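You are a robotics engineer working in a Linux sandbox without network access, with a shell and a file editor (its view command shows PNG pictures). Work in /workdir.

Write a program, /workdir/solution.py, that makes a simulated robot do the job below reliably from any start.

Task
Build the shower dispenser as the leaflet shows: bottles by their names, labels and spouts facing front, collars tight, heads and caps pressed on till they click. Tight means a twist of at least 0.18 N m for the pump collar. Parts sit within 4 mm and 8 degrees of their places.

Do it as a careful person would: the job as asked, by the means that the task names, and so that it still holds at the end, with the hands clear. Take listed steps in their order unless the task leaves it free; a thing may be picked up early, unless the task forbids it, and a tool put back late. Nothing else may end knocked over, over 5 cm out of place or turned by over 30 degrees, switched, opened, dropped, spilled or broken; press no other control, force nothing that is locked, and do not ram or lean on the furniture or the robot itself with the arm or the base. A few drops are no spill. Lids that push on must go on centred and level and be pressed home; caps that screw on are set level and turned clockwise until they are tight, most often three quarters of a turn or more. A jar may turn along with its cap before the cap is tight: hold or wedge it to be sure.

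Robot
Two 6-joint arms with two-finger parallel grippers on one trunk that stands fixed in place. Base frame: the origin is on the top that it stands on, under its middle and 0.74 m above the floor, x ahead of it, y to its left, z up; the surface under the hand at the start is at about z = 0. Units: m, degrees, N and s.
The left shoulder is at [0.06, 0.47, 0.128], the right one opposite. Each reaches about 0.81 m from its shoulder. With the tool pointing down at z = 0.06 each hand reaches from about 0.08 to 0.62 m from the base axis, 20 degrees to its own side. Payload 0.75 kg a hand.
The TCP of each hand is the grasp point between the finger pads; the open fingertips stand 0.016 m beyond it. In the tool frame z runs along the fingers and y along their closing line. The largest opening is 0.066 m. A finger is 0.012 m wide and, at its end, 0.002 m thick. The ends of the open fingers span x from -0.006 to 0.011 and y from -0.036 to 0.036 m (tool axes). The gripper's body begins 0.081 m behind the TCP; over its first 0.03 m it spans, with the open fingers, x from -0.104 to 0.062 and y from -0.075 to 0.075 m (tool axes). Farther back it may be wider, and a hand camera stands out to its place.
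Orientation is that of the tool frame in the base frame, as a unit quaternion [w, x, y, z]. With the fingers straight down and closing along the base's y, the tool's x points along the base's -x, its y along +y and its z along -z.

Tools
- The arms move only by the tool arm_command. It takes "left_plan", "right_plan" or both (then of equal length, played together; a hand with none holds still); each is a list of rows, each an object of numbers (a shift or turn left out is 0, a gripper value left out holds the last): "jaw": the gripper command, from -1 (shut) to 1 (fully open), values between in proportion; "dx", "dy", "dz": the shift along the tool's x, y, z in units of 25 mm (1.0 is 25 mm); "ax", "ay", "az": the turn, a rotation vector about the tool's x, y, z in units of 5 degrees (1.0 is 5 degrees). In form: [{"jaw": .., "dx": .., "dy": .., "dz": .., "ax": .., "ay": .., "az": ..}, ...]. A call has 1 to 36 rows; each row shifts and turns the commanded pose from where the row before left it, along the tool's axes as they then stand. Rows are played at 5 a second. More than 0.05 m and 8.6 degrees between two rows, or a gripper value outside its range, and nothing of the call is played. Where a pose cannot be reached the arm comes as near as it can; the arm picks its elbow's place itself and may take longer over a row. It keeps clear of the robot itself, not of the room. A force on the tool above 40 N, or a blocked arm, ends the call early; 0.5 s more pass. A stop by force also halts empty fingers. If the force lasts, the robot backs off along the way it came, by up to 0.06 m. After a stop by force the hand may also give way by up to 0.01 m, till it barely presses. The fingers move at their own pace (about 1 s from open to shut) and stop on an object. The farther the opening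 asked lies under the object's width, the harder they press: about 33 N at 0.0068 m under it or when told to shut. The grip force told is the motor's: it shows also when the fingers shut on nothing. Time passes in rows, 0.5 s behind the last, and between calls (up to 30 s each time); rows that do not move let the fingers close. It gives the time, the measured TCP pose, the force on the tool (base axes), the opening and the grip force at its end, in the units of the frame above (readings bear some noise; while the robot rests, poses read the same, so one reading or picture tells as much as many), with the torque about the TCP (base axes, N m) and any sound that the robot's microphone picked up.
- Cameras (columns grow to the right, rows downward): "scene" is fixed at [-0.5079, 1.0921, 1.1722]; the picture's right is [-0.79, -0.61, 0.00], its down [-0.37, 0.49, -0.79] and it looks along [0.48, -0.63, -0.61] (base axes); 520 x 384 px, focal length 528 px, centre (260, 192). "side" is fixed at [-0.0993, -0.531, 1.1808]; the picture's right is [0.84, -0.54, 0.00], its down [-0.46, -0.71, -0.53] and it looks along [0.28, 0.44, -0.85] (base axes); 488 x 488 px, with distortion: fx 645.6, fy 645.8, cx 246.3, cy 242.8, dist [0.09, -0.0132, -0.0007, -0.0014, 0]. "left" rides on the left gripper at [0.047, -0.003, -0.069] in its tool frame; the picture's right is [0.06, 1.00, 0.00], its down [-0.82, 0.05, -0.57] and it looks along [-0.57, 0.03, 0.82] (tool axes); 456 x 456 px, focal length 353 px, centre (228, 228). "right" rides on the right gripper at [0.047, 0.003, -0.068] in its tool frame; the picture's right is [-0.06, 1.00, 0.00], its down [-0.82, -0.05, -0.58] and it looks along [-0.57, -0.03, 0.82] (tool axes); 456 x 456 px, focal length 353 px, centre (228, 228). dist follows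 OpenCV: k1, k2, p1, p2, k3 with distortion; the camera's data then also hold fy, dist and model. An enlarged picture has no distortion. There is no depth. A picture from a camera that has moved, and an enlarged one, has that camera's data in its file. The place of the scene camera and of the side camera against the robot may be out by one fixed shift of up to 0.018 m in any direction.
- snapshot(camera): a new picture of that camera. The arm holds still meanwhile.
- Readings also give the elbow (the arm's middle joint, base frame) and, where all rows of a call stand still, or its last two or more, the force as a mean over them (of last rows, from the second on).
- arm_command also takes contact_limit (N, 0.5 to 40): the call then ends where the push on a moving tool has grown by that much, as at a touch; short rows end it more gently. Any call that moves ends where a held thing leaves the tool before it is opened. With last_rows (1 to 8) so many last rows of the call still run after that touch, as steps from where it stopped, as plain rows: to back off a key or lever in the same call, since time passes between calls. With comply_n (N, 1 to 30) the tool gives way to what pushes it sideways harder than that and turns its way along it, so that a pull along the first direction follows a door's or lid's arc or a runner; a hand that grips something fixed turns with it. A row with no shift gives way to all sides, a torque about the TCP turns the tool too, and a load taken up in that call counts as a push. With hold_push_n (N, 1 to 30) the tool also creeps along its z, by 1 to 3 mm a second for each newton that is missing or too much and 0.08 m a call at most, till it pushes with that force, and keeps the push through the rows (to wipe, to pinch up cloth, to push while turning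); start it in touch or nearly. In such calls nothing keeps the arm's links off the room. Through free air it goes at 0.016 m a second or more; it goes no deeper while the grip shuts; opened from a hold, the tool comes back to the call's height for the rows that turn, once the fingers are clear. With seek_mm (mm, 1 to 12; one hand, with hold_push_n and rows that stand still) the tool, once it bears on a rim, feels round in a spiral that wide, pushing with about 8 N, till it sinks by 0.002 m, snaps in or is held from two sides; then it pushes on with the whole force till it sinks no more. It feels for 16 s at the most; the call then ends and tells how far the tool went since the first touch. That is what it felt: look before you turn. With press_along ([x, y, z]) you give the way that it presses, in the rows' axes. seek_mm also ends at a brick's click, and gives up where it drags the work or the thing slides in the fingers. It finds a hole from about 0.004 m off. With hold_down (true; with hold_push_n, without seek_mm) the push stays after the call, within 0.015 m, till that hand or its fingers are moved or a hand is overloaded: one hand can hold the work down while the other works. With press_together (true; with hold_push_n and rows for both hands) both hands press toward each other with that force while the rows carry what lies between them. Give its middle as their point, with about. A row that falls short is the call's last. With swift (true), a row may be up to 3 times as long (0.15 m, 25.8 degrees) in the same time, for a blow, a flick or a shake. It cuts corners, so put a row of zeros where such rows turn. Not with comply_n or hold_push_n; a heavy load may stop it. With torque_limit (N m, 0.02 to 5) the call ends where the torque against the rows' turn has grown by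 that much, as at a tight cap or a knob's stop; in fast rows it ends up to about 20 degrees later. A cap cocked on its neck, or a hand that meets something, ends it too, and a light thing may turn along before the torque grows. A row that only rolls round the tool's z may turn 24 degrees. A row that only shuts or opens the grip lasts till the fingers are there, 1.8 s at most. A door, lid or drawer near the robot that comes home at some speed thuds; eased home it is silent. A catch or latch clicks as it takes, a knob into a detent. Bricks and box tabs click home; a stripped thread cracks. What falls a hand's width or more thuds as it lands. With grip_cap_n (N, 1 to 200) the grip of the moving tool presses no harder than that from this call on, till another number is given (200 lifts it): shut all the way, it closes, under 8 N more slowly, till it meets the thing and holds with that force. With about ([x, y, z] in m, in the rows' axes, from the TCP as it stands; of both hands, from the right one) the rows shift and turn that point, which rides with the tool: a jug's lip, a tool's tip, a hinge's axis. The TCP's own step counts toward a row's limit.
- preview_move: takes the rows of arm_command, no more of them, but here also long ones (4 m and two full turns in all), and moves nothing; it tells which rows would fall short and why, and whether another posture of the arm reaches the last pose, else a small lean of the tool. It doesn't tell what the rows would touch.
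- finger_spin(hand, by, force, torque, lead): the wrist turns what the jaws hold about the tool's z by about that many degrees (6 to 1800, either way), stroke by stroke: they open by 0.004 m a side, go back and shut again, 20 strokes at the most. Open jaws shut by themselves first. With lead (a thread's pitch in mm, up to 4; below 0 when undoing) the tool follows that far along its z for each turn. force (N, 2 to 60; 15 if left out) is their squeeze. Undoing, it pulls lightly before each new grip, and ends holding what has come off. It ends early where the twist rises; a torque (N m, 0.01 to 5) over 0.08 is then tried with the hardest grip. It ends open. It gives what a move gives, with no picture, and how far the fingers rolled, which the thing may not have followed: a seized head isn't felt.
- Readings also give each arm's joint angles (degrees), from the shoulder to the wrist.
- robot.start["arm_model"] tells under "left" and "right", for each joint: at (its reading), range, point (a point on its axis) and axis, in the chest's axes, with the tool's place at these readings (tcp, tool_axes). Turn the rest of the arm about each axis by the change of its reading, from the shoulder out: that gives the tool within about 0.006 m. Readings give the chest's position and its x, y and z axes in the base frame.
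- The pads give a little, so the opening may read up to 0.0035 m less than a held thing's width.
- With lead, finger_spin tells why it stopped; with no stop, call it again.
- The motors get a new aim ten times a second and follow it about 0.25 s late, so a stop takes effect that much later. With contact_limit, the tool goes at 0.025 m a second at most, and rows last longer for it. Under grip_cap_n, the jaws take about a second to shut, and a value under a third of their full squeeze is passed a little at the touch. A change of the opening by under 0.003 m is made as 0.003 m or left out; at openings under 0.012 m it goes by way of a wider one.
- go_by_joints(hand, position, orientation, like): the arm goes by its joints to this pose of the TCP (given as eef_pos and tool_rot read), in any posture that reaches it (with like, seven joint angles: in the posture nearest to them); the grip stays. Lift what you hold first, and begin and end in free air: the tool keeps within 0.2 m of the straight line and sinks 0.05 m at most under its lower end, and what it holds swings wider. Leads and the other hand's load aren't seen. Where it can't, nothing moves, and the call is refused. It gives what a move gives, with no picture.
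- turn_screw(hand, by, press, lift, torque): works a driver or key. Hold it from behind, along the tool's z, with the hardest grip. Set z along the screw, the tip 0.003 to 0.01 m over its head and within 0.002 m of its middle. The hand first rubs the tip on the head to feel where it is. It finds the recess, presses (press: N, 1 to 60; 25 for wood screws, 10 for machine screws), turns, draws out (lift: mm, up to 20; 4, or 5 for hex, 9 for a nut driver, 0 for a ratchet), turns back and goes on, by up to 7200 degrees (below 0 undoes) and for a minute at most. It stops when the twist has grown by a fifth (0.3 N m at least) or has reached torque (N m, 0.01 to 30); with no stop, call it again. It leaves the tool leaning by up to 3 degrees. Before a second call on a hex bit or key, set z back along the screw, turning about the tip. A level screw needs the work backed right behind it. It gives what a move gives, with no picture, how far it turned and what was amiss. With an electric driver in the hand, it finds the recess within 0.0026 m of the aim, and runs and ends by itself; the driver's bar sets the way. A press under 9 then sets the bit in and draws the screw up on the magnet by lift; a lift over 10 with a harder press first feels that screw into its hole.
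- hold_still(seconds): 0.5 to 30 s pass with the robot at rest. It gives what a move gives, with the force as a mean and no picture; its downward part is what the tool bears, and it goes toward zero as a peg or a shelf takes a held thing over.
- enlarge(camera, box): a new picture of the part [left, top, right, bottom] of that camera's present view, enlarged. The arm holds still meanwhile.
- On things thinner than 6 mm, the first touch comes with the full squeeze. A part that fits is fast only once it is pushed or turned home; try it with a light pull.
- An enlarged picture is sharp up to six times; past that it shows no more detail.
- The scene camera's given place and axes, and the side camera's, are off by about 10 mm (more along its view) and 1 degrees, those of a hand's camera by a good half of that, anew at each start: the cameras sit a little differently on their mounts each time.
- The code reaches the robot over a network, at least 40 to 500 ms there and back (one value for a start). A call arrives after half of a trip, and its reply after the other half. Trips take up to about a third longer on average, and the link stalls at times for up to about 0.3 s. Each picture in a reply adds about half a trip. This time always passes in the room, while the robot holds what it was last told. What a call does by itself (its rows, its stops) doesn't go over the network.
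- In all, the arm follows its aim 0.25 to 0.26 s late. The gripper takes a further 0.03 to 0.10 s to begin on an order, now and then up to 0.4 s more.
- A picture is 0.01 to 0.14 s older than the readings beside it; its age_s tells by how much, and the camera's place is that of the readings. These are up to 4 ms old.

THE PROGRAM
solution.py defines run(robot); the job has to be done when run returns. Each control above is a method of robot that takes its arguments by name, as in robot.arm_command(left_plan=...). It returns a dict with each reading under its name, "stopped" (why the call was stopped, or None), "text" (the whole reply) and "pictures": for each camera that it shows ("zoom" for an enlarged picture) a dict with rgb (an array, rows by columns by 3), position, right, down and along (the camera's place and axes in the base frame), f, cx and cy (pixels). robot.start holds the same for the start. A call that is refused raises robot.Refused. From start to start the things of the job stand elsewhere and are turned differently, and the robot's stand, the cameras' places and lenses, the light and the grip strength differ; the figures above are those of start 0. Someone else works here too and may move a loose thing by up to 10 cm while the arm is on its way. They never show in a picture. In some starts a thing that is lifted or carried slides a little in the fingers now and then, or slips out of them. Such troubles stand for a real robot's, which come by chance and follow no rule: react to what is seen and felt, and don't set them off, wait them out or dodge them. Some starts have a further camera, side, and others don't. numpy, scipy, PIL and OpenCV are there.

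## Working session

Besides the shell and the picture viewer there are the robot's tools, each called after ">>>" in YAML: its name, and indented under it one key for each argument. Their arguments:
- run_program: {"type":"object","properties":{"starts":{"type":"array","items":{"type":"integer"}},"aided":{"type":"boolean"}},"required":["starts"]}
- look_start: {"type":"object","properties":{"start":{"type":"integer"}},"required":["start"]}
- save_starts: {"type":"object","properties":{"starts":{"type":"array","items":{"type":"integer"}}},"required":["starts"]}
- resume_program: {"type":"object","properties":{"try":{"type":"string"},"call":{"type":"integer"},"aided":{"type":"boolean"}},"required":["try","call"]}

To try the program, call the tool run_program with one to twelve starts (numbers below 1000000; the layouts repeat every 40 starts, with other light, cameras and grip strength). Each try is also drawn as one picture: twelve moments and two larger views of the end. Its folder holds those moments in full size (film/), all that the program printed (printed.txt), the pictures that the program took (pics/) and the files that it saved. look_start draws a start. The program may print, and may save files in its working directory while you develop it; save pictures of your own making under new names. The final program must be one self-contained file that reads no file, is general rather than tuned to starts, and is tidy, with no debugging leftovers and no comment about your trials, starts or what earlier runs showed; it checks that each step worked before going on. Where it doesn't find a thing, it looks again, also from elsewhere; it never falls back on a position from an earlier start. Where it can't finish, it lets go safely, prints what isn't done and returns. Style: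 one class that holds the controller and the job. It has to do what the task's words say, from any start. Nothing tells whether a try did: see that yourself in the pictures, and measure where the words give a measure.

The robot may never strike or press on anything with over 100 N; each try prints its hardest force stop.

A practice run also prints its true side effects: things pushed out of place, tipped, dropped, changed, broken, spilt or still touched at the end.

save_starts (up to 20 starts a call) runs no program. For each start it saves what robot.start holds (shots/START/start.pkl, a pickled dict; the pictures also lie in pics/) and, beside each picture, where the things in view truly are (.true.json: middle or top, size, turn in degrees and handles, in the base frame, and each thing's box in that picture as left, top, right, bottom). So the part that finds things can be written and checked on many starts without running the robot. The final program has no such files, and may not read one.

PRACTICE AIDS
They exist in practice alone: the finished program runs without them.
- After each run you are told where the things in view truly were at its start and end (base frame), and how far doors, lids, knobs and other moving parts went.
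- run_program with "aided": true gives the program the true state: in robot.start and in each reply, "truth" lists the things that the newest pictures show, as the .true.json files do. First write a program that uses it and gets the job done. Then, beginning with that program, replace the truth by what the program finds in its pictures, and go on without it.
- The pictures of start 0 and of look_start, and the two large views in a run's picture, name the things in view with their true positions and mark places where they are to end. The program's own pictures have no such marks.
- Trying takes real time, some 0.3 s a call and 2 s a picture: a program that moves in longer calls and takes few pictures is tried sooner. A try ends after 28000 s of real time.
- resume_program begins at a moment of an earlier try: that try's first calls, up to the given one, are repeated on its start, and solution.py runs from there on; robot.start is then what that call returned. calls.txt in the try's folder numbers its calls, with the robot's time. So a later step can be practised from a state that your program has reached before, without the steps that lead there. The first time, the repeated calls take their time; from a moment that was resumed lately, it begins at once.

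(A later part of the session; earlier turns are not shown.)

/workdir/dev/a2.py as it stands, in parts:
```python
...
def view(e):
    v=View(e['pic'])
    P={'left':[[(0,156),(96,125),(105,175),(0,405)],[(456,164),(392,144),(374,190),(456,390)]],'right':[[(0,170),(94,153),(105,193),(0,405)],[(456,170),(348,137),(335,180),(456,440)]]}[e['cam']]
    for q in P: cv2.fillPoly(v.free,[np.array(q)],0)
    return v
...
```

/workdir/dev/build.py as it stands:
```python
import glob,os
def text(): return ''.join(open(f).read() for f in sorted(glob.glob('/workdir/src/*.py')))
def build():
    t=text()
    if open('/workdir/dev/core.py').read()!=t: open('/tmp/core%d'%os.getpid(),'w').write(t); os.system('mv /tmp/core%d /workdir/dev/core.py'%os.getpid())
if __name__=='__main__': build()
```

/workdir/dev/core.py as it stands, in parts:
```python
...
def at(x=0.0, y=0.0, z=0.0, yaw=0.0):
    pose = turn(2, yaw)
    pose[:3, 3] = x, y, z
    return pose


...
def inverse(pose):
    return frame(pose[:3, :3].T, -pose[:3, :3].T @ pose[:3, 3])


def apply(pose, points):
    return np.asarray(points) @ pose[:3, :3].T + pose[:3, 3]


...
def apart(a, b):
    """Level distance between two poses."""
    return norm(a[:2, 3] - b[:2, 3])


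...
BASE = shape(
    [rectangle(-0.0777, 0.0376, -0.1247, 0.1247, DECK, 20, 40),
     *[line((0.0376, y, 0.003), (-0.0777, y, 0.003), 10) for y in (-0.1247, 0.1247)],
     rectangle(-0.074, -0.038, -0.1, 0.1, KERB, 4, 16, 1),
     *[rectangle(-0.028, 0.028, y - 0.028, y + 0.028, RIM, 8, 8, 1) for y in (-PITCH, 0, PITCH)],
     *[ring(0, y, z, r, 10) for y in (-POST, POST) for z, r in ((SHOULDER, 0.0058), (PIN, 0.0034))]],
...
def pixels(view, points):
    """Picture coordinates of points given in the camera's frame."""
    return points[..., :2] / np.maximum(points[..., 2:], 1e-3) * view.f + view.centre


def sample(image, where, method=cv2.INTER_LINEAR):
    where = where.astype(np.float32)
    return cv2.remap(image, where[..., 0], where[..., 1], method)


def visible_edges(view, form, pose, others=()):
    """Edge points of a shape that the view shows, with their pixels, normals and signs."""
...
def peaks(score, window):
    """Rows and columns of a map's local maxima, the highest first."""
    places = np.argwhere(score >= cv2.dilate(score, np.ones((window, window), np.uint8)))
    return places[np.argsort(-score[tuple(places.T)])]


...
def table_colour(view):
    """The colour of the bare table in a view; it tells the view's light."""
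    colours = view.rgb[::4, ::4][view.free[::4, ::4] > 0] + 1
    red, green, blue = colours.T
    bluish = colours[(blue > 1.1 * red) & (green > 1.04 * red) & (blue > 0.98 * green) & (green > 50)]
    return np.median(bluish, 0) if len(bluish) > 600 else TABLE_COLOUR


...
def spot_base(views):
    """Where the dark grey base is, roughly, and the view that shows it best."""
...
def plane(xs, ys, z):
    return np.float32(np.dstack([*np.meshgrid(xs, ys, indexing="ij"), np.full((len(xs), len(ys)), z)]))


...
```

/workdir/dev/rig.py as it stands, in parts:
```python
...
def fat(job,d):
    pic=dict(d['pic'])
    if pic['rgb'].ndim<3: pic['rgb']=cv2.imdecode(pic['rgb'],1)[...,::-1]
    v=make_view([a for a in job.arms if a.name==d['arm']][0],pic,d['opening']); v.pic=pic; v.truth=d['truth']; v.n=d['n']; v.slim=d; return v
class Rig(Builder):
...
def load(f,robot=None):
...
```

```bash
cd /workdir && cat src/00_head.py src/10_geometry.py src/22_parts.py src/24_kinds.py; cat dev/rig.py
```

```text
"""Builds the shower dispenser with two arms and their hand cameras."""
import contextlib
import itertools
import math
from types import SimpleNamespace as Record

import cv2
import numpy as np
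from numpy.linalg import inv, norm, solve
from scipy.spatial.transform import Rotation


# ---------------------------------------------------------------- geometry

ORIGIN = np.eye(4)


def turn(axis, degrees):
    """Pose that turns about the x (0), y (1) or z (2) axis."""
    c, s = math.cos(math.radians(degrees)), math.sin(math.radians(degrees))
    i, j = (axis + 1) % 3, (axis + 2) % 3
    pose = np.eye(4)
    pose[i, i], pose[i, j], pose[j, i], pose[j, j] = c, -s, s, c
    return pose


def at(x=0.0, y=0.0, z=0.0, yaw=0.0):
    pose = turn(2, yaw)
    pose[:3, 3] = x, y, z
    return pose


def frame(rotation, position):
    pose = np.eye(4)
    pose[:3, :3], pose[:3, 3] = rotation[:3, :3], position
    return pose


def inverse(pose):
    return frame(pose[:3, :3].T, -pose[:3, :3].T @ pose[:3, 3])


def apply(pose, points):
    return np.asarray(points) @ pose[:3, :3].T + pose[:3, 3]


def twist(x):
    """Pose from a shift and a rotation vector."""
    return frame(cv2.Rodrigues(np.asarray(x[3:], float))[0], x[:3])


def untwist(pose):
    return np.concatenate([pose[:3, 3], Rotation.from_matrix(pose[:3, :3]).as_rotvec()])


def bearing(vector):
    return math.degrees(math.atan2(vector[1], vector[0]))


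def wrap(degrees):
    return (degrees + 180) % 360 - 180


def tilt(pose):
    return math.degrees(math.acos(np.clip(pose[2, 2], -1, 1)))


def apart(a, b):
    """Level distance between two poses."""
    return norm(a[:2, 3] - b[:2, 3])


def hand_pose(position, heading, lean=0.0, toward=None):
    """Fingers down, the camera looking along heading, the fingers leant toward a bearing."""
    toward = heading if toward is None else toward
    return at(*position, toward) @ turn(1, -lean) @ turn(2, heading - toward) @ turn(1, 180)


# -------------------------------------------------------------- kinematics

UPPER_ARM, FOREARM, HAND, CRANK = 0.30585, 0.3, 0.1997, 11.227
LOWEST = np.array([-150, -85, 32, -130, 14, -168])
HIGHEST = np.array([150, 66, 170, 130, 122, 168])

# What an arm's readings leave out: joint offsets, sag of shoulder, elbow and wrist, the shift
# of its stand, the shift and turn of its camera, the slant of its stand and the skew of its elbow.
OFFSETS, SAG, STAND, MOUNT = slice(0, 6), slice(6, 9), slice(9, 12), slice(12, 18)
SLANT_X, SLANT_Y, SKEW = 18, 19, 20
ERROR_SPREAD = np.array([5, 1.5, 1.5, 3, 3, 3, 0.5, 0.5, 0.5, 0.05, 0.05, 0.01,
                         0.006, 0.006, 0.012, 0.012, 0.012, 0.012, 0.3, 0.3, 0.3])


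def elbow_pose(q):
    return turn(2, q[0]) @ turn(1, q[1] + CRANK) @ at(z=UPPER_ARM)


def forward(q, skew=0.0):
    """Pose of the tool, seen from the shoulder, at these joint angles."""
    fore = elbow_pose(q) @ turn(0, skew) @ turn(1, q[2] - CRANK) @ at(z=FOREARM, yaw=q[3])
    return fore @ turn(1, q[4]) @ at(z=HAND, yaw=q[5])


def backward(pose):
    """Joint angles for a tool pose seen from the shoulder; out of reach, the arm is straight."""
    wrist = pose[:3, 3] - HAND * pose[:3, 2]
    span = min(norm(wrist), UPPER_ARM + FOREARM - 1e-6)
    bend = math.acos((span**2 - UPPER_ARM**2 - FOREARM**2) / (2 * UPPER_ARM * FOREARM))
    rise = math.acos((span**2 + UPPER_ARM**2 - FOREARM**2) / (2 * UPPER_ARM * span))
    waist = bearing(wrist)
    shoulder = math.degrees(math.atan2(math.hypot(*wrist[:2]), wrist[2]) - rise) - CRANK
    elbow = math.degrees(bend) + CRANK
    rest = (turn(2, waist) @ turn(1, shoulder + elbow))[:3, :3].T @ pose[:3, :3]
    return np.array([waist, shoulder, elbow, bearing(rest[:, 2]), tilt(rest),
                     bearing([-rest[2, 0], rest[2, 1]])])


def joint_errors(q, error):
    upper, fore, hand = np.sin(np.radians([q[1] + CRANK, q[1] + q[2], q[1] + q[2] + q[4]]))
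    sag = error[SAG] * [upper + 0.6 * fore, fore + 0.2 * hand, hand]
    return error[OFFSETS] + [0, sag[0], sag[1], 0, sag[2], 0]


def stand_pose(arm, error):
    return at(*(arm.shoulder + error[STAND])) @ turn(0, error[SLANT_X]) @ turn(1, error[SLANT_Y])


def tool_pose(arm, q, error=None):
    """Where the tool truly is when the motors read q."""
    error = arm.error if error is None else error
    return stand_pose(arm, error) @ forward(q + joint_errors(q, error), error[SKEW])


def camera_mount(arm, error=None):
    return arm.mount @ twist((arm.error if error is None else error)[MOUNT])


def motor_angles(arm, pose):
    """What the motors read when the tool is truly at this pose."""
    q = backward(inverse(stand_pose(arm, arm.error)) @ pose)
    q = q - wrap(backward(forward(q, arm.error[SKEW])) - q)
    return q - joint_errors(q - arm.error[OFFSETS], arm.error)


def within_reach(q, slack=0):
    return bool((q > LOWEST - slack).all() and (q < HIGHEST + slack).all())


def read_pose(reading, name):
    w, x, y, z = reading[name + "_tool_rot"]
    return frame(Rotation.from_quat([x, y, z, w]).as_matrix(), reading[name + "_eef_pos"])


def jacobian(arm, q, point):
    """Shift (m) and turn (rad) of a point of the tool, in the room, per degree of each joint."""
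    here = tool_pose(arm, q) @ at(*point)
    steps = [untwist(inverse(here) @ tool_pose(arm, q + 0.01 * e) @ at(*point)) for e in np.eye(6)]
    return np.kron(np.eye(2), here[:3, :3]) @ np.array(steps).T / 0.01


def calibrate(arm, base):
    """Fit the arm's errors to its camera's sightings of the base and of its own fingers."""
    def misfit(error):
        mount = camera_mount(arm, error)
        rows = []
        for q, seen, weight in arm.sightings:
            camera = mount if q is None else inverse(base) @ tool_pose(arm, q, error) @ mount
            rows.append(weight @ untwist(camera @ seen))
        return np.array(rows)

    for _ in range(4):
        now = misfit(arm.error)
        trust = 1 / np.sqrt(1 + (now**2).sum(1, keepdims=True) / 25)
        slope = np.array([((misfit(arm.error + 1e-4 * step) - now) * trust).ravel() / 1e-4
                          for step in np.diag(ERROR_SPREAD)]).T
        pull = slope.T @ (now * trust).ravel() + arm.error / ERROR_SPREAD
        arm.error = arm.error - ERROR_SPREAD * solve(slope.T @ slope + np.eye(len(pull)), pull)
    return norm(misfit(arm.error), axis=1)


# Parts stand upright in their frames, turned as they are to end: labels and spouts toward -x.


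def rounded_square(half, corner, z):
    flat = half - corner
    quarter = np.vstack([line((half, -flat, z), (half, flat, z), 7), ring(flat, flat, z, corner, 16)[1:4]])
    return np.vstack([np.c_[apply(side, quarter[:, :3]), apply(side, quarter[:, 3:6]), quarter[:, 6]]
                      for side in SIDES])


SIDES = [turn(2, yaw) for yaw in (0, 90, 180, 270)]
BOTTLE = shape(
    [rounded_square(0.0229, 0.009, 0.0007), rounded_square(0.02, 0.008, 0.088),
     ring(0, 0, 0.112, 0.0097, 24), ring(0, 0, 0.112, 0.011, 16)],
    [box(-x, x, -y, y, 0.003, top) for half, top in ((0.023, 0.0823), (0.0195, 0.0879))
     for x, y in ((half, 0.014), (0.014, half))],
    [rod((0, 0, 0.088), (0, 0, 0.112), 0.0109), rod((0, 0, 0.098), (0, 0, 0.108), 0.012, 6),
     *[rod(*apply(side, [(0.014, 0.014, 0.003), (0.014, 0.014, 0.0823)]), 0.009, 14) for side in SIDES],
     *[rod(*apply(side, [(0.021, -0.013, 0.082), (0.021, 0.013, 0.082)]), 0.002, 10) for side in SIDES]])
GRID = shape([rectangle(-0.013, 0.013, -0.095, 0.095, z, 10, 30, 1) for z in (0.0005, 0.0135)]
             + [rectangle(-0.009, 0.009, y - 0.001, y + 0.001, 0.014, 1, 1, -1)
                for y in np.arange(-0.084, 0.085, 0.008)],
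             [box(-0.013, 0.013, -0.095, 0.095, 0.0005, 0.0135)])
BAR = shape([rectangle(-0.02, 0.02, -0.124, 0.124, 0.008, 8, 50)]
            + [ring(0, y, 0.008, 0.0135, 24) for y in (-PITCH, 0, PITCH)]
            + [ring(0, y, 0.008, 0.0042, 10) for y in (-POST, POST)],
            [box(-0.02, 0.02, -0.124, 0.124, 0, 0.008)])
CAP = shape([ring(0, 0, 0, 0.00886, 20), ring(0, 0, 0.014, 0.00886, 20), ring(0, 0, 0.016, 0.0069, 16)],
            rods=[rod((0, 0, 0), (0, 0, 0.014), 0.00886, 4), rod((0, 0, 0.014), (0, 0, 0.016), 0.0069)])
FLANGE = 0.097
PUMP = shape([ring(0, 0, 0.099, 0.0115, 36, -1), ring(0, 0, 0.116, 0.0056, 10),
              ring(0, 0, 0.117, 0.003, 8), ring(0, 0, 0.126, 0.003, 10)],
             rods=[rod((0, 0, 0), (0, 0, 0.069), 0.002, 12), rod((0, 0, 0.069), (0, 0, FLANGE), 0.007, 10),
                   rod((0, 0, FLANGE), (0, 0, 0.099), 0.0115), rod((0, 0, 0.099), (0, 0, 0.116), 0.0056, 6, -1),
                   rod((0, 0, 0.117), (0, 0, 0.126), 0.003, 5)])
COLLAR = shape([ring(0, 0, 0.016, 0.015, 24), ring(0, 0, 0.016, 0.0067, 24)],
               rods=[rod((0, 0, 0), (0, 0, 0.016), 0.016)])
COLLAR_TOP = shape(rods=[rod((0, 0, 0.013), (0, 0, 0.016), 0.016)])
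SPOUT = box(-0.0394, -0.01, -0.0033, 0.0033, 0.0119, 0.0165)
HEAD = shape([ring(0, 0, 0, 0.0103, 20, -1), ring(0, 0, 0.018, 0.009, 20),
              *[line((-0.0395, -0.0025, z), (-0.0395, 0.0025, z), 3) for z in (0.0118, 0.0166)]], [SPOUT],
             [rod((0, 0, 0), (0, 0, 0.015), 0.0103, 4, -1), rod((0, 0, 0.015), (0, 0, 0.018), 0.0089),
              *[rod((-0.0385, y, z), (-0.011, y, z), 0.0014, 10)
                for y in (-0.0024, 0.0024) for z in (0.0128, 0.0156)]])
RACK_TOP = 0.108
RACK = shape([rectangle(-0.04, 0.04, -0.085, 0.085, z, 8, 16) for z in (0, 0.006)]
             + [rectangle(-0.025, 0.025, -0.085, 0.085, RACK_TOP, 8, 24)]
             + [line((x, y, 0.006), (x, y, RACK_TOP), 10) for x in (-0.025, 0.025) for y in (-0.085, 0.085)],
             [box(-0.04, 0.04, -0.085, 0.085, 0, 0.006), box(-0.025, 0.025, -0.085, 0.085, 0.006, RACK_TOP)])
LEAFLET = shape([line((0, -0.21, 0), (0, 0.21, 0), 40),
                 *[line((0, y, 0), (0, y, 0.297), 30) for y in (-0.21, 0.21)]],
                [box(0, 0.16, -0.21, 0.21, 0, 0.3)])
LEAFLET_FRONT = shape(boxes=[box(0, 0.02, -0.21, 0.21, 0, 0.3)])
MAST = shape(rods=[rod((0, 0, 0), (0, 0, 0.052), 0.048), rod((0, 0, 0.052), (0, 0, 0.125), 0.04),
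                   rod((-0.012, 0, 0.125), (-0.16, 0, 0.57), 0.02)])
ARM_FOOT = shape(boxes=[box(-0.2, 0, -0.1, 0.1, 0, 0.07)], rods=[rod((0, 0, 0), (0, 0, 0.02), 0.105),
                                                                rod((0, 0, 0), (0, 0, 0.15), 0.075)])


def kind(name, form, colour, period, seats=(), **handling):
    """A kind of thing, with the turn that leaves it the same and its seats on the base.

    stances: the ways it is looked for on the table; coloured: the piece of it that has its colour.
    width: how wide it is where it is gripped; tip: how high the fingertips then stand on it;
    headings: the ways it can be gripped; makeshifts: changes to those grips that will do to move it
    to a handier place. Heights over its seat: lift, to which it is carried; entry, at which it may
    first touch; rest, at which it waits to be pressed or screwed home. play: by about how many
    degrees it may be seen to have turned there.
    """
    usual = dict(headings=range(0, 360, min(period, 180)), yaws=(0, period), lift=0.045, rest=0.0,
                 stances=[ORIGIN], coloured=form, makeshifts=[], clicks=False, play=5 * (period > 90))
    return Record(name=name, form=form, colour=colour, period=period, seats=seats, **{**usual, **handling})


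def make_part(kind, pose, rack=None, hole=None):
    """A thing on the table. It is lost while its place is unknown, vouched for once a search has
    found it where it was thought to be, and done once it is fixed in its seat; till then it
    may stand proud of that."""
    return Record(kind=kind, pose=pose, lost=pose is None, vouched=False, seat=None, proud=kind.rest,
                  done=False, rack=rack, home=rack, hole=hole, in_hand=None, tried=[])


FLOOR, NECK = 0.022, 0.134
POCKETS = (PITCH, 0, -PITCH)
DRIP_GRID = kind("drip grid", GRID, "pale", 180, [at(TROUGH, 0, FLOOR)], width=0.026, tip=0.0075, entry=0.006,
                 makeshifts=[at(0, y, 0.009) @ turn(1, cant) @ at(z=-0.009)
                             for y in (0, -0.06, 0.06) for cant in (-13, 13)])
SHAMPOO, CONDITIONER, SHOWER_GEL = BOTTLES = [
    kind(name + " bottle", BOTTLE, colour, 360, [at(0, y, FLOOR)], yaws=(0, 90),
         width=0.046, tip=0.06, lift=0.125, entry=0.013, makeshifts=[turn(2, 90)])
    for name, colour, y in zip(("shampoo", "conditioner", "shower gel"), ("amber", "pale", "teal"), POCKETS)]
LOCK_BAR = kind("lock bar", BAR, "pale", 180, [at(z=0.111)], width=0.04, tip=0.0015, entry=0.023,
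                makeshifts=[at(y=y) for y in (-0.09, -0.045, 0.045, 0.09)])
LOCK_CAP = kind("lock cap", CAP, "red", 15, [at(0, y, 0.119) for y in (POST, -POST)],
                width=0.018, tip=0.003, entry=0.01, rest=0.001, clicks=True)
SOAP_PUMP = kind("pump", PUMP, None, 15, [at(0, y, NECK - FLANGE) for y in POCKETS],
                 width=0.012, tip=0.1015, lift=0.112, entry=FLANGE, stances=[])
PUMP_COLLAR = kind("pump collar", COLLAR, "pale", 15, [at(0, y, 0.123) for y in POCKETS],
                   coloured=COLLAR_TOP, width=0.032, tip=0.003, lift=0.06, entry=0.034, rest=0.009)
PUMP_HEAD = kind("pump head", HEAD, "black", 360, [at(0, y, 0.153) for y in POCKETS],
                 headings=[heading for heading in range(0, 360, 15) if abs(heading % 180 - 90) <= 30],
                 width=0.021, tip=0.002, entry=0.01, rest=0.005, clicks=True, play=25)
PUMP_RACK = kind("pump rack", RACK, "amber", 180)
RACK_HOLES = [at(0, y, RACK_TOP - FLANGE) for y in (-0.05, 0, 0.05)]
LEAFLET_STAND = kind("leaflet", LEAFLET, "pale", 360, yaws=(-45, 45), stances=[turn(1, 28)],
                     coloured=LEAFLET_FRONT)
STEPS = [DRIP_GRID, *BOTTLES[::-1], LOCK_BAR, LOCK_CAP, SOAP_PUMP, PUMP_COLLAR, PUMP_HEAD]
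"""development harness: call counting, checkpoints, logging (log.txt), marked shots"""
import pickle, sys, os, glob, time, traceback
import build; build.build()
from core import *
import core
np.set_printoptions(precision=4,suppress=True,linewidth=220)
KIND={k.name:k for k in STEPS+[PUMP_RACK,LEAFLET_STAND]}
TRUE={'drip grid':DRIP_GRID,'lock bar':LOCK_BAR,'shampoo dispenser bottle':SHAMPOO,'conditioner dispenser bottle':CONDITIONER,'shower gel dispenser bottle':SHOWER_GEL,'lock cap':LOCK_CAP,'soap pump':SOAP_PUMP,'pump collar':PUMP_COLLAR,'pump head':PUMP_HEAD}
START=int((os.getcwd().split('start')+['0'])[1].split('_')[0].split('/')[0] or 0)
LOG=[]; OUT=[sys.stdout]; JOB=[None]
def say(*a): print('#%d'%(JOB[0].robot.n if JOB[0] else 0),*a,file=OUT[0],flush=True)
def err(a,b): return np.r_[(a[:3,3]-b[:3,3])*1e3,untwist(a@inverse(b))[3:]*57.3].round(1)
def pos(P): return '(%.3f %.3f %.3f y%.0f t%.0f)'%(*P[:3,3],bearing(P[:,0]),tilt(P))
def mark(v,form,pose):
    if hasattr(v,'slim'): v.slim.setdefault('marks',[]).append((form,inverse(v.pose)@pose))
def spy(name,iv,iform,ipose):
    f=getattr(core,name)
    def g(*a,**k):
        r=f(*a,**k); who=sys._getframe(1).f_code.co_name
        if JOB[0] and hasattr(Builder,who):
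            v=a[iv][0] if isinstance(a[iv],list) else a[iv]; form=getattr(a[iform],'form',a[iform]); mark(v,form,r.pose)
            say('  ',who,name,err(r.pose,a[ipose]),'q%.2f n%d'%(r.quality,r.count),'c%.2f'%r.cover if hasattr(r,'cover') else '')
        return r
    setattr(core,name,g)
_oh=core.overhang
def oh(*a):
    r=_oh(*a)
    if JOB[0] and abs(r)>.003: say('   OVERHANG %.3f'%r)
    return r
core.overhang=oh
_co=core.contrast
def co(*a):
    r=_co(*a)
    if JOB[0] and sys._getframe(1).f_code.co_name=='revisit': say('   contrast %.2f'%r)
    return r
core.contrast=co
spy('fit',0,1,2); spy('refit',0,1,2); spy('examine',0,1,2)
class Proxy:
    def __init__(s,robot,n=0): s.r=robot; s.n=n; s.start=robot.start; s.Refused=robot.Refused; s.truth=robot.start.get('truth')
    def __getattr__(s,k):
        f=getattr(s.r,k)
        def g(**kw):
            r=f(**kw); s.n+=1
            if r.get('truth'): s.truth=r['truth']
            if r.get('pictures'): s.pic=list(r['pictures'].values())[0]
            if r.get('heard'): say('  HEARD',r['heard'],k)
            if r.get('stopped') and 'torque_limit' not in kw: say('  STOP',r['stopped'][:110])
            if k=='arm_command' and 'short' in r['text']: say('  SHORT',[l for l in r['text'].split('\n') if 'short' in l][0][:200])
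            return r
        return g
def slim(v):
    if not hasattr(v,'slim'): v.slim=dict(arm=v.arm.name,pic={**v.pic,'rgb':cv2.imencode('.jpg',np.ascontiguousarray(v.pic['rgb'][...,::-1]),[1,97,cv2.IMWRITE_JPEG_SAMPLING_FACTOR,cv2.IMWRITE_JPEG_SAMPLING_FACTOR_444])[1]},opening=v.opening,truth=v.truth,n=v.n)
    return v.slim
def fat(job,d):
    pic=dict(d['pic'])
    if pic['rgb'].ndim<3: pic['rgb']=cv2.imdecode(pic['rgb'],1)[...,::-1]
    v=make_view([a for a in job.arms if a.name==d['arm']][0],pic,d['opening']); v.pic=pic; v.truth=d['truth']; v.n=d['n']; v.slim=d; return v
class Rig(Builder):
    def __init__(s,robot):
        super().__init__(Proxy(robot)); s.shots=[]; JOB[0]=s
    def note(s,r):
        super().note(r); LOG.append(dict(call=s.robot.n,t=r['time'],**{a.name:dict(q=a.q,c=a.command,b=a.bias,T=s.tool(a)[:3,3],w=a.opening,F=r[a.name+'_ft_force']+r[a.name+'_ft_torque']) for a in s.arms}))
    def look(s,arm):
        v=super().look(arm); v.pic=s.robot.pic; v.truth=s.robot.truth; v.n=s.robot.n; s.shots.append(slim(v)); return v
    def prepare(s):
        if s.parts: return
        super().prepare(); say('base',pos(s.base),*[calibrate(a,s.base).round(1) for a in s.arms]); s.save('cal',True)
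    def take_stock(s):
        if s.parts: return
        super().take_stock(); say('stock',*[p.kind.name[-6:]+('LOST' if p.lost else pos(p.pose)) for p in s.parts])
    def set_aside(s,part):
        if not s.seated(): super().set_aside(part)
    def check_labels(s):
        if len(s.seated())<5: super().check_labels()
    def install(s,kind,seat):
        say('INSTALL',kind.name,'%.2f'%seat[1,3],'t%.0f'%s.reading['time']); s.save('%d'%s.robot.n); super().install(kind,seat)
    def find_base(s,arm):
        say(' SEARCH base'); super().find_base(arm); say(' found',pos(s.base))
    def search(s,part):
        say(' SEARCH',part.kind.name); s.save('%d'%s.robot.n); super().search(part); say(' found',pos(part.pose))
    def plan(s,part,goal):
        r=super().plan(part,goal); h=r[0]; say(' plan',h.arm.name,h.heading,h.lean,'%.2f'%h.cost,h.q.round().astype(int),'' if r[2] is goal else 'RELAY '+pos(r[2])); return r
    def check_grip(s,arm,v):
        p=arm.held; o=p.in_hand; super().check_grip(arm,v); T=s.tool(arm); mark(v,p.kind.form,T@p.in_hand); c=at(z=p.kind.tip+.005); e=err(p.in_hand@c,o@c)
        say('   grip',e,'q%.2f'%best_fit(v,p.kind.form,[],T@p.in_hand,(1e-4,)*3+(.1,)*3).quality,'w%.4f'%arm.opening,'SLID'*int(abs(e).max()>3))
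    def lower(s,arm,goal,top,bottom):
        e=err(s.tool(arm),goal); h=super().lower(arm,goal,top,bottom); say('   lower',e[:3],'->',err(s.tool(arm),goal),'BLOCKED'*int(h>bottom+.003)); return h
    def push(s,arm,home,*a):
        n=s.robot.n; super().push(arm,home,*a); say('   push',s.robot.n-n,err(s.tool(arm),home),s.reading[arm.name+'_ft_force'])
    def settle(s,arm,*a):
        r=super().settle(arm,*a)
        if not r: say('   settle BLOCKED',err(s.tool(arm),a[0]))
        return r
    def landing(s,*a):
        r=super().landing(*a); say('   LANDING',pos(r)); return r
    def attempt(s,step,*a):
        def f(*a):
            try: return step(*a)
            except (RuntimeError,s.robot.Refused) as e: say(' TROUBLE',e); raise
        return super().attempt(f,*a)
    def spin(s,arm,*a):
        t=super().spin(arm,*a); s.tw.append('%.0f:%.2f'%(arm.q[5],t)+'S'*bool(s.reading['stopped'])); return t
    def stroke(s,arm):
        s.tw=['w%.4f'%arm.opening]; r=super().stroke(arm); say('   stroke',*s.tw,'w%.4f'%arm.opening,r); return r
    def save(s,name,views=False):
        d={k:v for k,v in s.__dict__.items() if k not in('robot','views','shots')}; d['views']=[slim(v) for v in s.views if views]; d['n']=s.robot.n
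        d['reading']={k:v for k,v in s.reading.items() if k!='pictures'}; pickle.dump(d,open(name+'.ck','wb'))
    def dump(s): pickle.dump(LOG,open('log.pkl','wb')); pickle.dump(s.shots,open('shots.pkl','wb')); s.save('end')
def load(f,robot=None):
    d=pickle.load(open(f,'rb')); s=Rig.__new__(Rig); s.__dict__.update(d); s.shots=[]; s.views=[fat(s,v) for v in d['views']]
    s.fixtures=[(MAST,np.eye(4))]+[(ARM_FOOT,at(*a.shoulder[:2])) for a in s.arms]
    for p in s.parts:
        p.kind=KIND[p.kind.name]
        if hasattr(p,'fast'): p.done=p.fast; p.proud=0
        if p.seat is not None: p.seat=min(p.kind.seats,key=lambda x:apart(x,p.seat))
    if robot: s.robot=Proxy(robot,d['n']); JOB[0]=s
    return s
def verdict(T):
    """worst deviations from the finished dispenser (relative to the bar)"""
    if not T: return ''
    T=[t for t in T if t['name'] in TRUE]; bar=[t for t in T if t['name']=='lock bar']
    if not bar: return 'no bar'
    y0=(bar[0]['yaw']+180)%180-90; B=at(*bar[0]['centre'][:2],0,y0); bad=[]; worst=[0,0]
    for t in T:
        k=TRUE[t['name']]; c=k.form.bounds.mean(0); d=min(norm(apply(B@x,c)-t['centre']) for x in k.seats)*1e3
        a=max(abs((t['yaw']+90-y0+k.period/2)%k.period-k.period/2)*(k.period>90),t['tilt']); worst=np.maximum(worst,[d,a])
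        if d>3.5 or a>6: bad.append('%s %.0fmm %.0fdeg'%(k.name,d,a))
    return '%d seen, worst %.1f mm %.0f deg; '%(len(T),*worst)+('OK' if not bad else 'BAD(%d) '%len(bad)+', '.join(bad[:3]))
def rundir(r): return glob.glob('/workdir/runs/'+r+'*')[0] if '_' not in r else '/workdir/runs/'+r.replace('_','_start')
def run(robot,ck=None,then=None):
    OUT[0]=open('log.txt','w'); t0=time.time(); j=load(rundir(ck[0])+'/%s.ck'%ck[1],robot) if ck else Rig(robot)
    try: (then or Rig.build)(j); j.withdraw(); say('DONE'); print('DONE')
    except RuntimeError as e: say('FAILED',e); print('FAILED',e)
    except Exception: say('CRASH',traceback.format_exc()); print('CRASH')
    finally: j.robot.snapshot(camera='scene'); say('VERDICT',verdict(j.robot.truth)); print(verdict(j.robot.truth)); j.dump(); say('real %.0f cpu %.0f'%(time.time()-t0,time.process_time()))
def draw(v,sh,M,z=2,im=None,col=(0,255,0),others=(),gamma=1):
    if im is None: im=cv2.resize((255*(v.pic['rgb'][...,::-1]/255.)**gamma).astype(np.uint8),None,fx=z,fy=z,interpolation=cv2.INTER_CUBIC)
    if sh is not None:
        for p in visible_edges(v,sh,M,others).where: cv2.circle(im,tuple(np.round(((p+.5)*z-.5)*16).astype(int).tolist()),14,col,-1,cv2.LINE_AA,4)
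    return im
def sheet(ims,cols,f='/workdir/view/a.png'):
    ims=list(ims)
    while len(ims)%cols: ims.append(0*ims[0])
    cv2.imwrite(f,np.vstack([np.hstack(ims[i:i+cols]) for i in range(0,len(ims),cols)]))
def sub(f,*pairs):
    f=glob.glob('/workdir/src/'+f+'*')[0]; s=open(f).read()
    for a,b in zip(pairs[::2],pairs[1::2]):
        assert s.count(a)==1,(s.count(a),a); s=s.replace(a,b)
    open(f,'w').write(s)
def swap(f,a,b,new):
    f=glob.glob('/workdir/src/'+f+'*')[0]; s=open(f).read(); i=s.index(a); j=s.index(b,i+1); open(f,'w').write(s[:i]+new+s[j:])
```

```bash
cd /workdir && ls runs/*/cal.ck | sed 's/runs\///; s/\/cal.ck//' | tr '\n' ' '; cat src/20_shapes.py | sed -n 95,137p; cat > dev/c2.py <<'E'
from rig import *
for f in sorted(glob.glob('/workdir/runs/0[34]*/cal.ck')):
    if int(f.split('/')[-2][:3])<34: continue
    d=pickle.load(open(f,'rb')); j=Rig.__new__(Rig); j.__dict__.update(d); out=[]
    for arm in j.arms:
        V=[fat(j,v) for v in [v for v in d['views'] if v['arm']==arm.name][4:6]]
        v=V[1]; P=apply(j.base,plane(np.arange(-.07,.03,.004),np.arange(-.11,.11,.004),.02).reshape(-1,3))
        w=pixels(v,apply(inverse(v.pose),P))[None]; ok=sample(v.free,w)[0]>0
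        t=sample(np.log((v.rgb+5)/(table_colour(v)+5)),w)[0][ok]
        g=spot_base(V)[0]
        out.append('w%s g%s tc%s d%.0f'%(np.percentile(t[:,0]-t[:,2],[10,50,90]).round(2) if len(t) else '',np.percentile(t[:,1],[10,50,90]).round(2) if len(t) else '',table_colour(v).round().astype(int),1e3*apart(g,j.base)))
    print(f.split('/')[-2].replace('start',''),*out)
E
cd dev && python3 c2.py
```

```text
009_start1 012_start0 012_start10 012_start11 012_start12 012_start13 012_start14 012_start15 012_start3 012_start4 012_start5 012_start6 012_start9 014_start0 029_start0 029_start5 030_start0 030_start5 032_start0 032_start1 032_start10 032_start11 032_start2 032_start3 032_start4 032_start5 032_start6 032_start7 032_start8 032_start9 034_start0 034_start1 034_start10 034_start11 034_start2 034_start3 034_start4 034_start5 034_start6 034_start7 034_start8 034_start9 037_start11 037_start12 037_start13 037_start14 037_start15 037_start16 037_start17 037_start18 037_start19 037_start20 037_start21 037_start22 038_start16 038_start23 038_start24 038_start25 038_start26 038_start27 038_start28 038_start29 038_start30 038_start31 038_start32 038_start33 041_start69 042_start44 042_start45 042_start46 042_start47 042_start48 042_start49 042_start50 042_start51 042_start52 042_start53 042_start54 042_start69     for a, b, radius, _, _ in form.rods:
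        axis, offset = (b - a) / norm(b - a), points - (a + b) / 2
        height = offset @ axis
        across = norm(offset - height[:, None] * axis, axis=1)
        beyond.append(np.stack([across - radius, abs(height) - norm(b - a) / 2], 1))
    for gaps in beyond:
        result = np.minimum(result, norm(gaps.clip(0), axis=1) + gaps.max(1).clip(None, 0))
    return result


# The base's frame lies on the table under the middle pocket, x to the back, y to the left.
DECK, KERB, RIM, SHOULDER, PIN = 0.021, 0.027, 0.034, 0.11, 0.1286
PITCH, POST, TROUGH = 0.072, 0.113, -0.056
BASE = shape(
    [rectangle(-0.0777, 0.0376, -0.1247, 0.1247, DECK, 20, 40),
     *[line((0.0376, y, 0.003), (-0.0777, y, 0.003), 10) for y in (-0.1247, 0.1247)],
     rectangle(-0.074, -0.038, -0.1, 0.1, KERB, 4, 16, 1),
     *[rectangle(-0.028, 0.028, y - 0.028, y + 0.028, RIM, 8, 8, 1) for y in (-PITCH, 0, PITCH)],
     *[ring(0, y, z, r, 10) for y in (-POST, POST) for z, r in ((SHOULDER, 0.0058), (PIN, 0.0034))]],
    [box(-0.0777, 0.0376, -0.1247, 0.1247, 0.003, DECK), box(-0.074, -0.038, -0.1, 0.1, DECK, KERB),
     *[box(-0.028, 0.028, y - 0.028, y + 0.028, DECK, RIM) for y in (-PITCH, 0, PITCH)]],
    [*[rod((0, y, DECK), (0, y, SHOULDER), 0.0058, 16) for y in (-POST, POST)],
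     *[rod((0, y, SHOULDER), (0, y, PIN), 0.0034, 6) for y in (-POST, POST)]])

# Corners of a finger (tool x, outward from its pad, tool z): at its tip and at its root.
FINGER_TIP = np.array([[-0.0011, -0.0001, 0.0163], [0.0085, -0.0001, 0.0163],
                       [0.0085, 0.002, 0.0163], [-0.0011, 0.002, 0.0163]])
FINGER_ROOT = np.array([[-0.0183, 0.0047, -0.03], [0.0177, 0.0047, -0.03],
                        [0.0177, 0.0225, -0.03], [-0.0183, 0.0225, -0.03]])


def finger_corners(opening, side):
    return [(corners + [0, opening / 2, 0]) * [1, side, 1] for corners in (FINGER_TIP, FINGER_ROOT)]


def finger_shape(opening):
    edges = []
    for side in (1, -1):
        tip, root = finger_corners(opening, side)
        for a, b, count in ((root[2], tip[2], 30), (tip[1], tip[0], 10), (tip[0], root[0], 30)):
            edges.append(line(a, b, count, -side))
    return shape(edges)

034_0 w[0.29 0.32 0.45] g[-1.75 -0.98 -0.64] tc[109 123 131] d1 w[0.25 0.27 0.34] g[-1.73 -0.82 -0.56] tc[161 187 203] d3
034_1 w[0.21 0.26 0.3 ] g[-1.89 -0.8  -0.51] tc[139 167 175] d4 w[0.24 0.26 0.31] g[-1.48 -0.83 -0.54] tc[128 151 155] d4
034_10 w[0.07 0.34 0.46] g[-2.3  -1.14 -0.78] tc[ 95 116 129] d0 w[0.28 0.33 0.5 ] g[-1.79 -1.   -0.66] tc[118 137 147] d0
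034_11 w[0.26 0.29 0.47] g[-1.79 -0.82 -0.49] tc[138 156 168] d2 w[0.25 0.27 0.35] g[-1.34 -0.66 -0.4 ] tc[169 187 203] d2
034_2 w[0.14 0.24 0.27] g[-1.98 -1.02 -0.68] tc[100 121 139] d4 w[0.12 0.22 0.26] g[-2.22 -1.03 -0.64] tc[127 155 179] d2
034_3 w[0.24 0.28 0.34] g[-2.04 -1.1  -0.76] tc[111 132 146] d6 w[0.16 0.25 0.28] g[-1.99 -0.84 -0.53] tc[147 175 196] d2
034_4 w[0.24 0.29 0.35] g[-1.85 -1.01 -0.62] tc[ 95 117 131] d2 w[0.21 0.26 0.29] g[-2.01 -0.77 -0.48] tc[165 193 212] d2
034_5 w[0.38 0.46 0.75] g[-1.93 -1.09 -0.76] tc[121 134 140] d2 w[0.32 0.4  0.76] g[-2.   -1.07 -0.7 ] tc[115 127 133] d3
034_6 w[0.25 0.27 0.35] g[-2.1  -0.95 -0.63] tc[137 162 171] d3 w[0.25 0.27 0.34] g[-1.58 -0.88 -0.62] tc[149 176 187] d3
034_7 w[0.29 0.34 0.48] g[-2.08 -1.18 -0.83] tc[ 88 109 116] d5 w[0.24 0.27 0.32] g[-1.78 -0.91 -0.59] tc[138 164 178] d1
034_8 w[0.29 0.32 0.45] g[-1.86 -0.98 -0.65] tc[114 133 144] d4 w[0.25 0.28 0.41] g[-1.97 -0.92 -0.6 ] tc[133 151 158] d2
034_9 w[0.23 0.28 0.31] g[-2.1  -1.08 -0.67] tc[106 124 136] d4 w[0.24 0.27 0.29] g[-1.84 -0.91 -0.6 ] tc[138 161 176] d1
037_11 w[0.26 0.29 0.47] g[-1.78 -0.84 -0.48] tc[138 157 168] d2 w[0.25 0.27 0.35] g[-1.3  -0.66 -0.41] tc[170 189 204] d2
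037_12 w[0.3  0.34 0.47] g[-2.21 -1.13 -0.76] tc[102 121 127] d5 w[0.26 0.3  0.41] g[-1.75 -0.92 -0.63] tc[120 136 148] d3
037_13 w[0.27 0.31 0.46] g[-1.77 -0.93 -0.62] tc[137 154 158] d3 w[0.25 0.28 0.4 ] g[-1.7  -0.84 -0.56] tc[137 158 163] d3
037_14 w[0.28 0.31 0.4 ] g[-1.74 -0.95 -0.58] tc[104 124 133] d3 w[0.21 0.28 0.31] g[-1.98 -0.75 -0.47] tc[145 169 179] d3
037_15 w[0.29 0.32 0.45] g[-1.48 -0.87 -0.57] tc[135 156 168] d5 w[0.27 0.29 0.4 ] g[-1.61 -0.78 -0.49] tc[181 205 217] d2
037_16 w[0.4  0.49 0.8 ] g[-1.69 -1.01 -0.65] tc[ 99 115 121] d2 w[0.31 0.38 0.66] g[-1.79 -0.91 -0.59] tc[111 130 135] d2
037_17 w[0.24 0.28 0.32] g[-1.89 -0.96 -0.58] tc[108 130 143] d4 w[0.25 0.28 0.31] g[-1.75 -0.83 -0.51] tc[124 146 160] d2
037_18 w[0.02 0.2  0.25] g[-1.69 -0.95 -0.59] tc[ 98 123 143] d3 w[-0.05  0.23  0.26] g[-1.73 -0.77 -0.49] tc[123 147 163] d3
037_19 w[0.25 0.26 0.29] g[-1.71 -0.9  -0.59] tc[118 141 151] d4 w[0.18 0.24 0.26] g[-1.73 -0.79 -0.52] tc[142 172 189] d0
037_20 w[0.25 0.27 0.34] g[-1.9  -0.97 -0.63] tc[119 141 156] d4 w[0.25 0.28 0.33] g[-1.81 -0.91 -0.59] tc[157 178 192] d0
037_21 w[0.27 0.32 0.48] g[-1.66 -0.94 -0.64] tc[142 165 170] d6 w[0.26 0.29 0.46] g[-1.56 -0.82 -0.53] tc[149 169 174] d2
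037_22 w[0.01 0.18 0.24] g[-1.88 -1.09 -0.76] tc[ 87 108 120] d4 w[-0.01  0.21  0.25] g[-1.97 -0.92 -0.55] tc[105 131 148] d1
038_16 w[0.4  0.49 0.8 ] g[-1.7  -1.   -0.65] tc[ 99 115 121] d2 w[0.31 0.38 0.65] g[-1.8  -0.91 -0.59] tc[111 129 135] d2
038_23 w[0.34 0.41 0.66] g[-1.83 -1.11 -0.73] tc[107 124 132] d2 w[0.3  0.34 0.57] g[-2.14 -0.96 -0.64] tc[112 132 144] d2
038_24 w[0.12 0.22 0.25] g[-1.49 -0.82 -0.52] tc[118 145 161] d4 w[0.05 0.22 0.24] g[-1.56 -0.74 -0.49] tc[149 182 202] d3
038_25 w[0.27 0.31 0.39] g[-2.45 -1.07 -0.67] tc[106 124 135] d3 w[0.25 0.28 0.36] g[-1.73 -0.91 -0.64] tc[147 163 172] d1
038_26 w[0.28 0.31 0.49] g[-1.73 -0.9  -0.58] tc[114 133 140] d3 w[0.29 0.33 0.51] g[-1.86 -0.84 -0.54] tc[127 145 148] d3
038_27 w[0.23 0.27 0.31] g[-2.05 -1.07 -0.7 ] tc[113 135 149] d2 w[0.23 0.26 0.29] g[-1.95 -0.89 -0.59] tc[119 142 156] d4
038_28 w[-0.05  0.18  0.23] g[-1.68 -0.9  -0.59] tc[116 144 165] d3 w[-0.06  0.2   0.23] g[-1.72 -0.81 -0.54] tc[139 170 195] d3
038_29 w[0.28 0.32 0.46] g[-2.   -1.04 -0.7 ] tc[115 135 143] d2 w[0.26 0.3  0.45] g[-1.89 -0.96 -0.63] tc[139 160 167] d2
038_30 w[-0.    0.2   0.23] g[-1.6  -0.81 -0.52] tc[160 202 231] d4 w[-0.04  0.17  0.22] g[-1.75 -0.91 -0.61] tc[155 192 218] d4
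038_31 w[0.11 0.22 0.24] g[-1.65 -0.87 -0.57] tc[143 169 193] d3 w[0.1  0.22 0.24] g[-1.85 -0.89 -0.6 ] tc[142 164 185] d3
038_32 w[0.27 0.31 0.47] g[-1.57 -0.93 -0.59] tc[109 129 135] d2 w[0.26 0.28 0.36] g[-1.68 -0.71 -0.45] tc[147 175 182] d2
038_33 w[0.11 0.25 0.29] g[-1.96 -1.05 -0.68] tc[113 134 148] d3 w[0.14 0.21 0.26] g[-2.07 -1.04 -0.71] tc[112 132 148] d5
041_69 w[0.02 0.23 0.27] g[-2.14 -1.07 -0.69] tc[114 140 155] d2 w[0.12 0.21 0.27] g[-1.83 -1.03 -0.7 ] tc[108 132 146] d2
042_44 w[-0.17  0.1   0.22] g[-1.68 -1.07 -0.66] tc[ 83 111 129] d327 w[-0.18  0.17  0.24] g[-1.93 -0.86 -0.53] tc[116 144 161] d3
042_45 w[0.1  0.22 0.26] g[-1.91 -0.98 -0.64] tc[123 150 172] d2 w[0.08 0.22 0.25] g[-2.04 -0.92 -0.61] tc[128 154 174] d2
042_46 w[0.24 0.28 0.33] g[-2.32 -1.14 -0.78] tc[111 134 148] d4 w[0.25 0.28 0.33] g[-1.84 -1.02 -0.69] tc[129 155 171] d0
042_47 w[0.36 0.43 0.67] g[-2.2  -1.17 -0.81] tc[101 116 124] d4 w[0.29 0.34 0.55] g[-1.76 -0.94 -0.63] tc[115 128 135] d0
042_48 w[0.24 0.28 0.31] g[-1.88 -1.04 -0.68] tc[119 141 154] d2 w[0.23 0.27 0.3 ] g[-1.91 -0.91 -0.63] tc[139 158 170] d2
042_49 w[0.35 0.43 0.68] g[-1.99 -1.04 -0.68] tc[116 132 135] d4 w[0.35 0.42 0.75] g[-1.8  -1.02 -0.71] tc[107 120 123] d1
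042_50 w[-0.17  0.14  0.21] g[-1.97 -1.05 -0.7 ] tc[103 132 153] d1 w[-0.01  0.19  0.23] g[-1.68 -0.89 -0.58] tc[122 151 169] d1
042_51 w[-0.12  0.2   0.26] g[-2.13 -0.99 -0.54] tc[111 133 157] d2 w[0.17 0.24 0.27] g[-1.55 -0.72 -0.42] tc[170 195 220] d2
042_52 w[0.29 0.33 0.44] g[-2.2  -1.09 -0.72] tc[110 128 138] d5 w[0.27 0.3  0.41] g[-1.78 -0.98 -0.65] tc[134 158 172] d1
042_53 w[0.27 0.32 0.45] g[-1.94 -1.06 -0.73] tc[113 134 149] d3 w[0.24 0.26 0.32] g[-1.88 -0.83 -0.55] tc[154 170 186] d3
042_54 w[0.27 0.31 0.44] g[-1.47 -0.84 -0.52] tc[130 154 161] d4 w[0.25 0.28 0.38] g[-1.86 -0.72 -0.46] tc[130 150 159] d4
042_69 w[0.02 0.23 0.27] g[-2.14 -1.08 -0.69] tc[115 140 155] d2 w[0.12 0.21 0.27] g[-1.84 -1.02 -0.71] tc[107 132 146] d2
```

```bash
cd /workdir && cat > dev/c2.py <<'E'
from rig import *
def cands(view,mode):
    xs, ys = np.arange(0.1, 0.45, 0.004), np.arange(-0.35, 0.35, 0.004)
    grid=plane(xs,ys,.02)
    tone = np.log((view.rgb + 5) / (table_colour(view) + 5)); r,g,b=np.moveaxis(tone,2,0); w=r-b
    m=[(w>.17)&(w<.8)&(g<-.3), (g<-.4)&(abs(r-g)<.45), (g<-.55)|(w>.17)&(w<.8)&(g<-.3), np.clip((-g-.2)/.5,0,1)*(abs(r-g)<.5)][mode].astype(np.float32)
    above = sample((m - 0.5) * view.free, pixels(view, apply(inverse(view.pose), grid)))
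    score = cv2.blur(above, (62, 29)) - 0.78 * cv2.blur(above, (72, 39))
    return [(score[i,j],at(xs[i]+.02,ys[j])) for i,j in peaks(score,15)[:5]]
R=[]
for f in sorted(glob.glob('/workdir/runs/0[34]*/cal.ck')):
    if int(f.split('/')[-2][:3])<34: continue
    d=pickle.load(open(f,'rb')); j=Rig.__new__(Rig); j.__dict__.update(d)
    for arm in j.arms:
        for k,v in enumerate([fat(j,v) for v in [v for v in d['views'] if v['arm']==arm.name][4:-3]]):
            n=len(visible_edges(v,BASE,j.base).points)
            if n<200: continue
            R.append([next((i for i,(s,p) in enumerate(cands(v,m)) if apart(p,j.base)<.02),9) for m in range(4)])
            if max(R[-1]): print(f.split('/')[-2],arm.name,k,n,R[-1])
R=np.array(R); print(len(R),(R>0).sum(0),(R>2).sum(0))
E
cd dev && python3 c2.py | tail -40
```

```text
034_start8 left 5 352 [0, 9, 0, 0]
037_start12 left 5 353 [0, 9, 0, 0]
037_start14 right 5 375 [0, 9, 0, 0]
037_start14 right 6 336 [0, 9, 0, 0]
037_start16 left 5 354 [0, 9, 0, 9]
037_start17 left 5 377 [0, 9, 0, 0]
037_start18 left 5 353 [9, 0, 0, 0]
037_start18 right 5 375 [0, 9, 0, 9]
037_start18 right 6 293 [0, 9, 0, 0]
037_start20 right 5 354 [0, 9, 0, 0]
037_start22 left 5 351 [0, 9, 0, 0]
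038_start16 left 5 353 [0, 9, 0, 9]
038_start23 left 5 346 [0, 9, 0, 0]
038_start25 left 5 353 [0, 9, 0, 0]
038_start26 right 5 376 [0, 9, 0, 0]
038_start27 left 5 352 [0, 9, 0, 0]
038_start28 left 5 352 [9, 0, 0, 0]
038_start28 right 5 377 [2, 0, 0, 0]
038_start28 right 6 317 [0, 9, 0, 0]
038_start29 left 5 354 [0, 9, 0, 0]
038_start30 left 5 354 [9, 9, 0, 0]
038_start32 right 6 303 [0, 9, 0, 0]
038_start33 left 5 353 [0, 9, 0, 0]
042_start44 left 0 201 [9, 0, 0, 0]
042_start44 left 1 356 [1, 0, 0, 0]
042_start44 left 6 235 [0, 0, 9, 0]
042_start44 left 7 201 [1, 0, 0, 0]
042_start44 right 5 375 [0, 9, 0, 0]
042_start45 left 5 351 [0, 9, 0, 0]
042_start46 left 5 351 [0, 0, 9, 0]
042_start46 right 5 353 [0, 9, 0, 0]
042_start48 left 5 352 [0, 9, 0, 0]
042_start49 left 5 353 [0, 9, 0, 9]
042_start50 left 5 352 [9, 0, 0, 0]
042_start51 right 5 376 [0, 9, 0, 0]
042_start52 left 5 369 [0, 9, 0, 0]
042_start53 right 5 353 [0, 9, 0, 9]
042_start54 right 5 375 [0, 9, 0, 0]
042_start54 right 6 302 [0, 9, 0, 0]
743 [ 8 35  3  7] [ 5 35  3  7]
```

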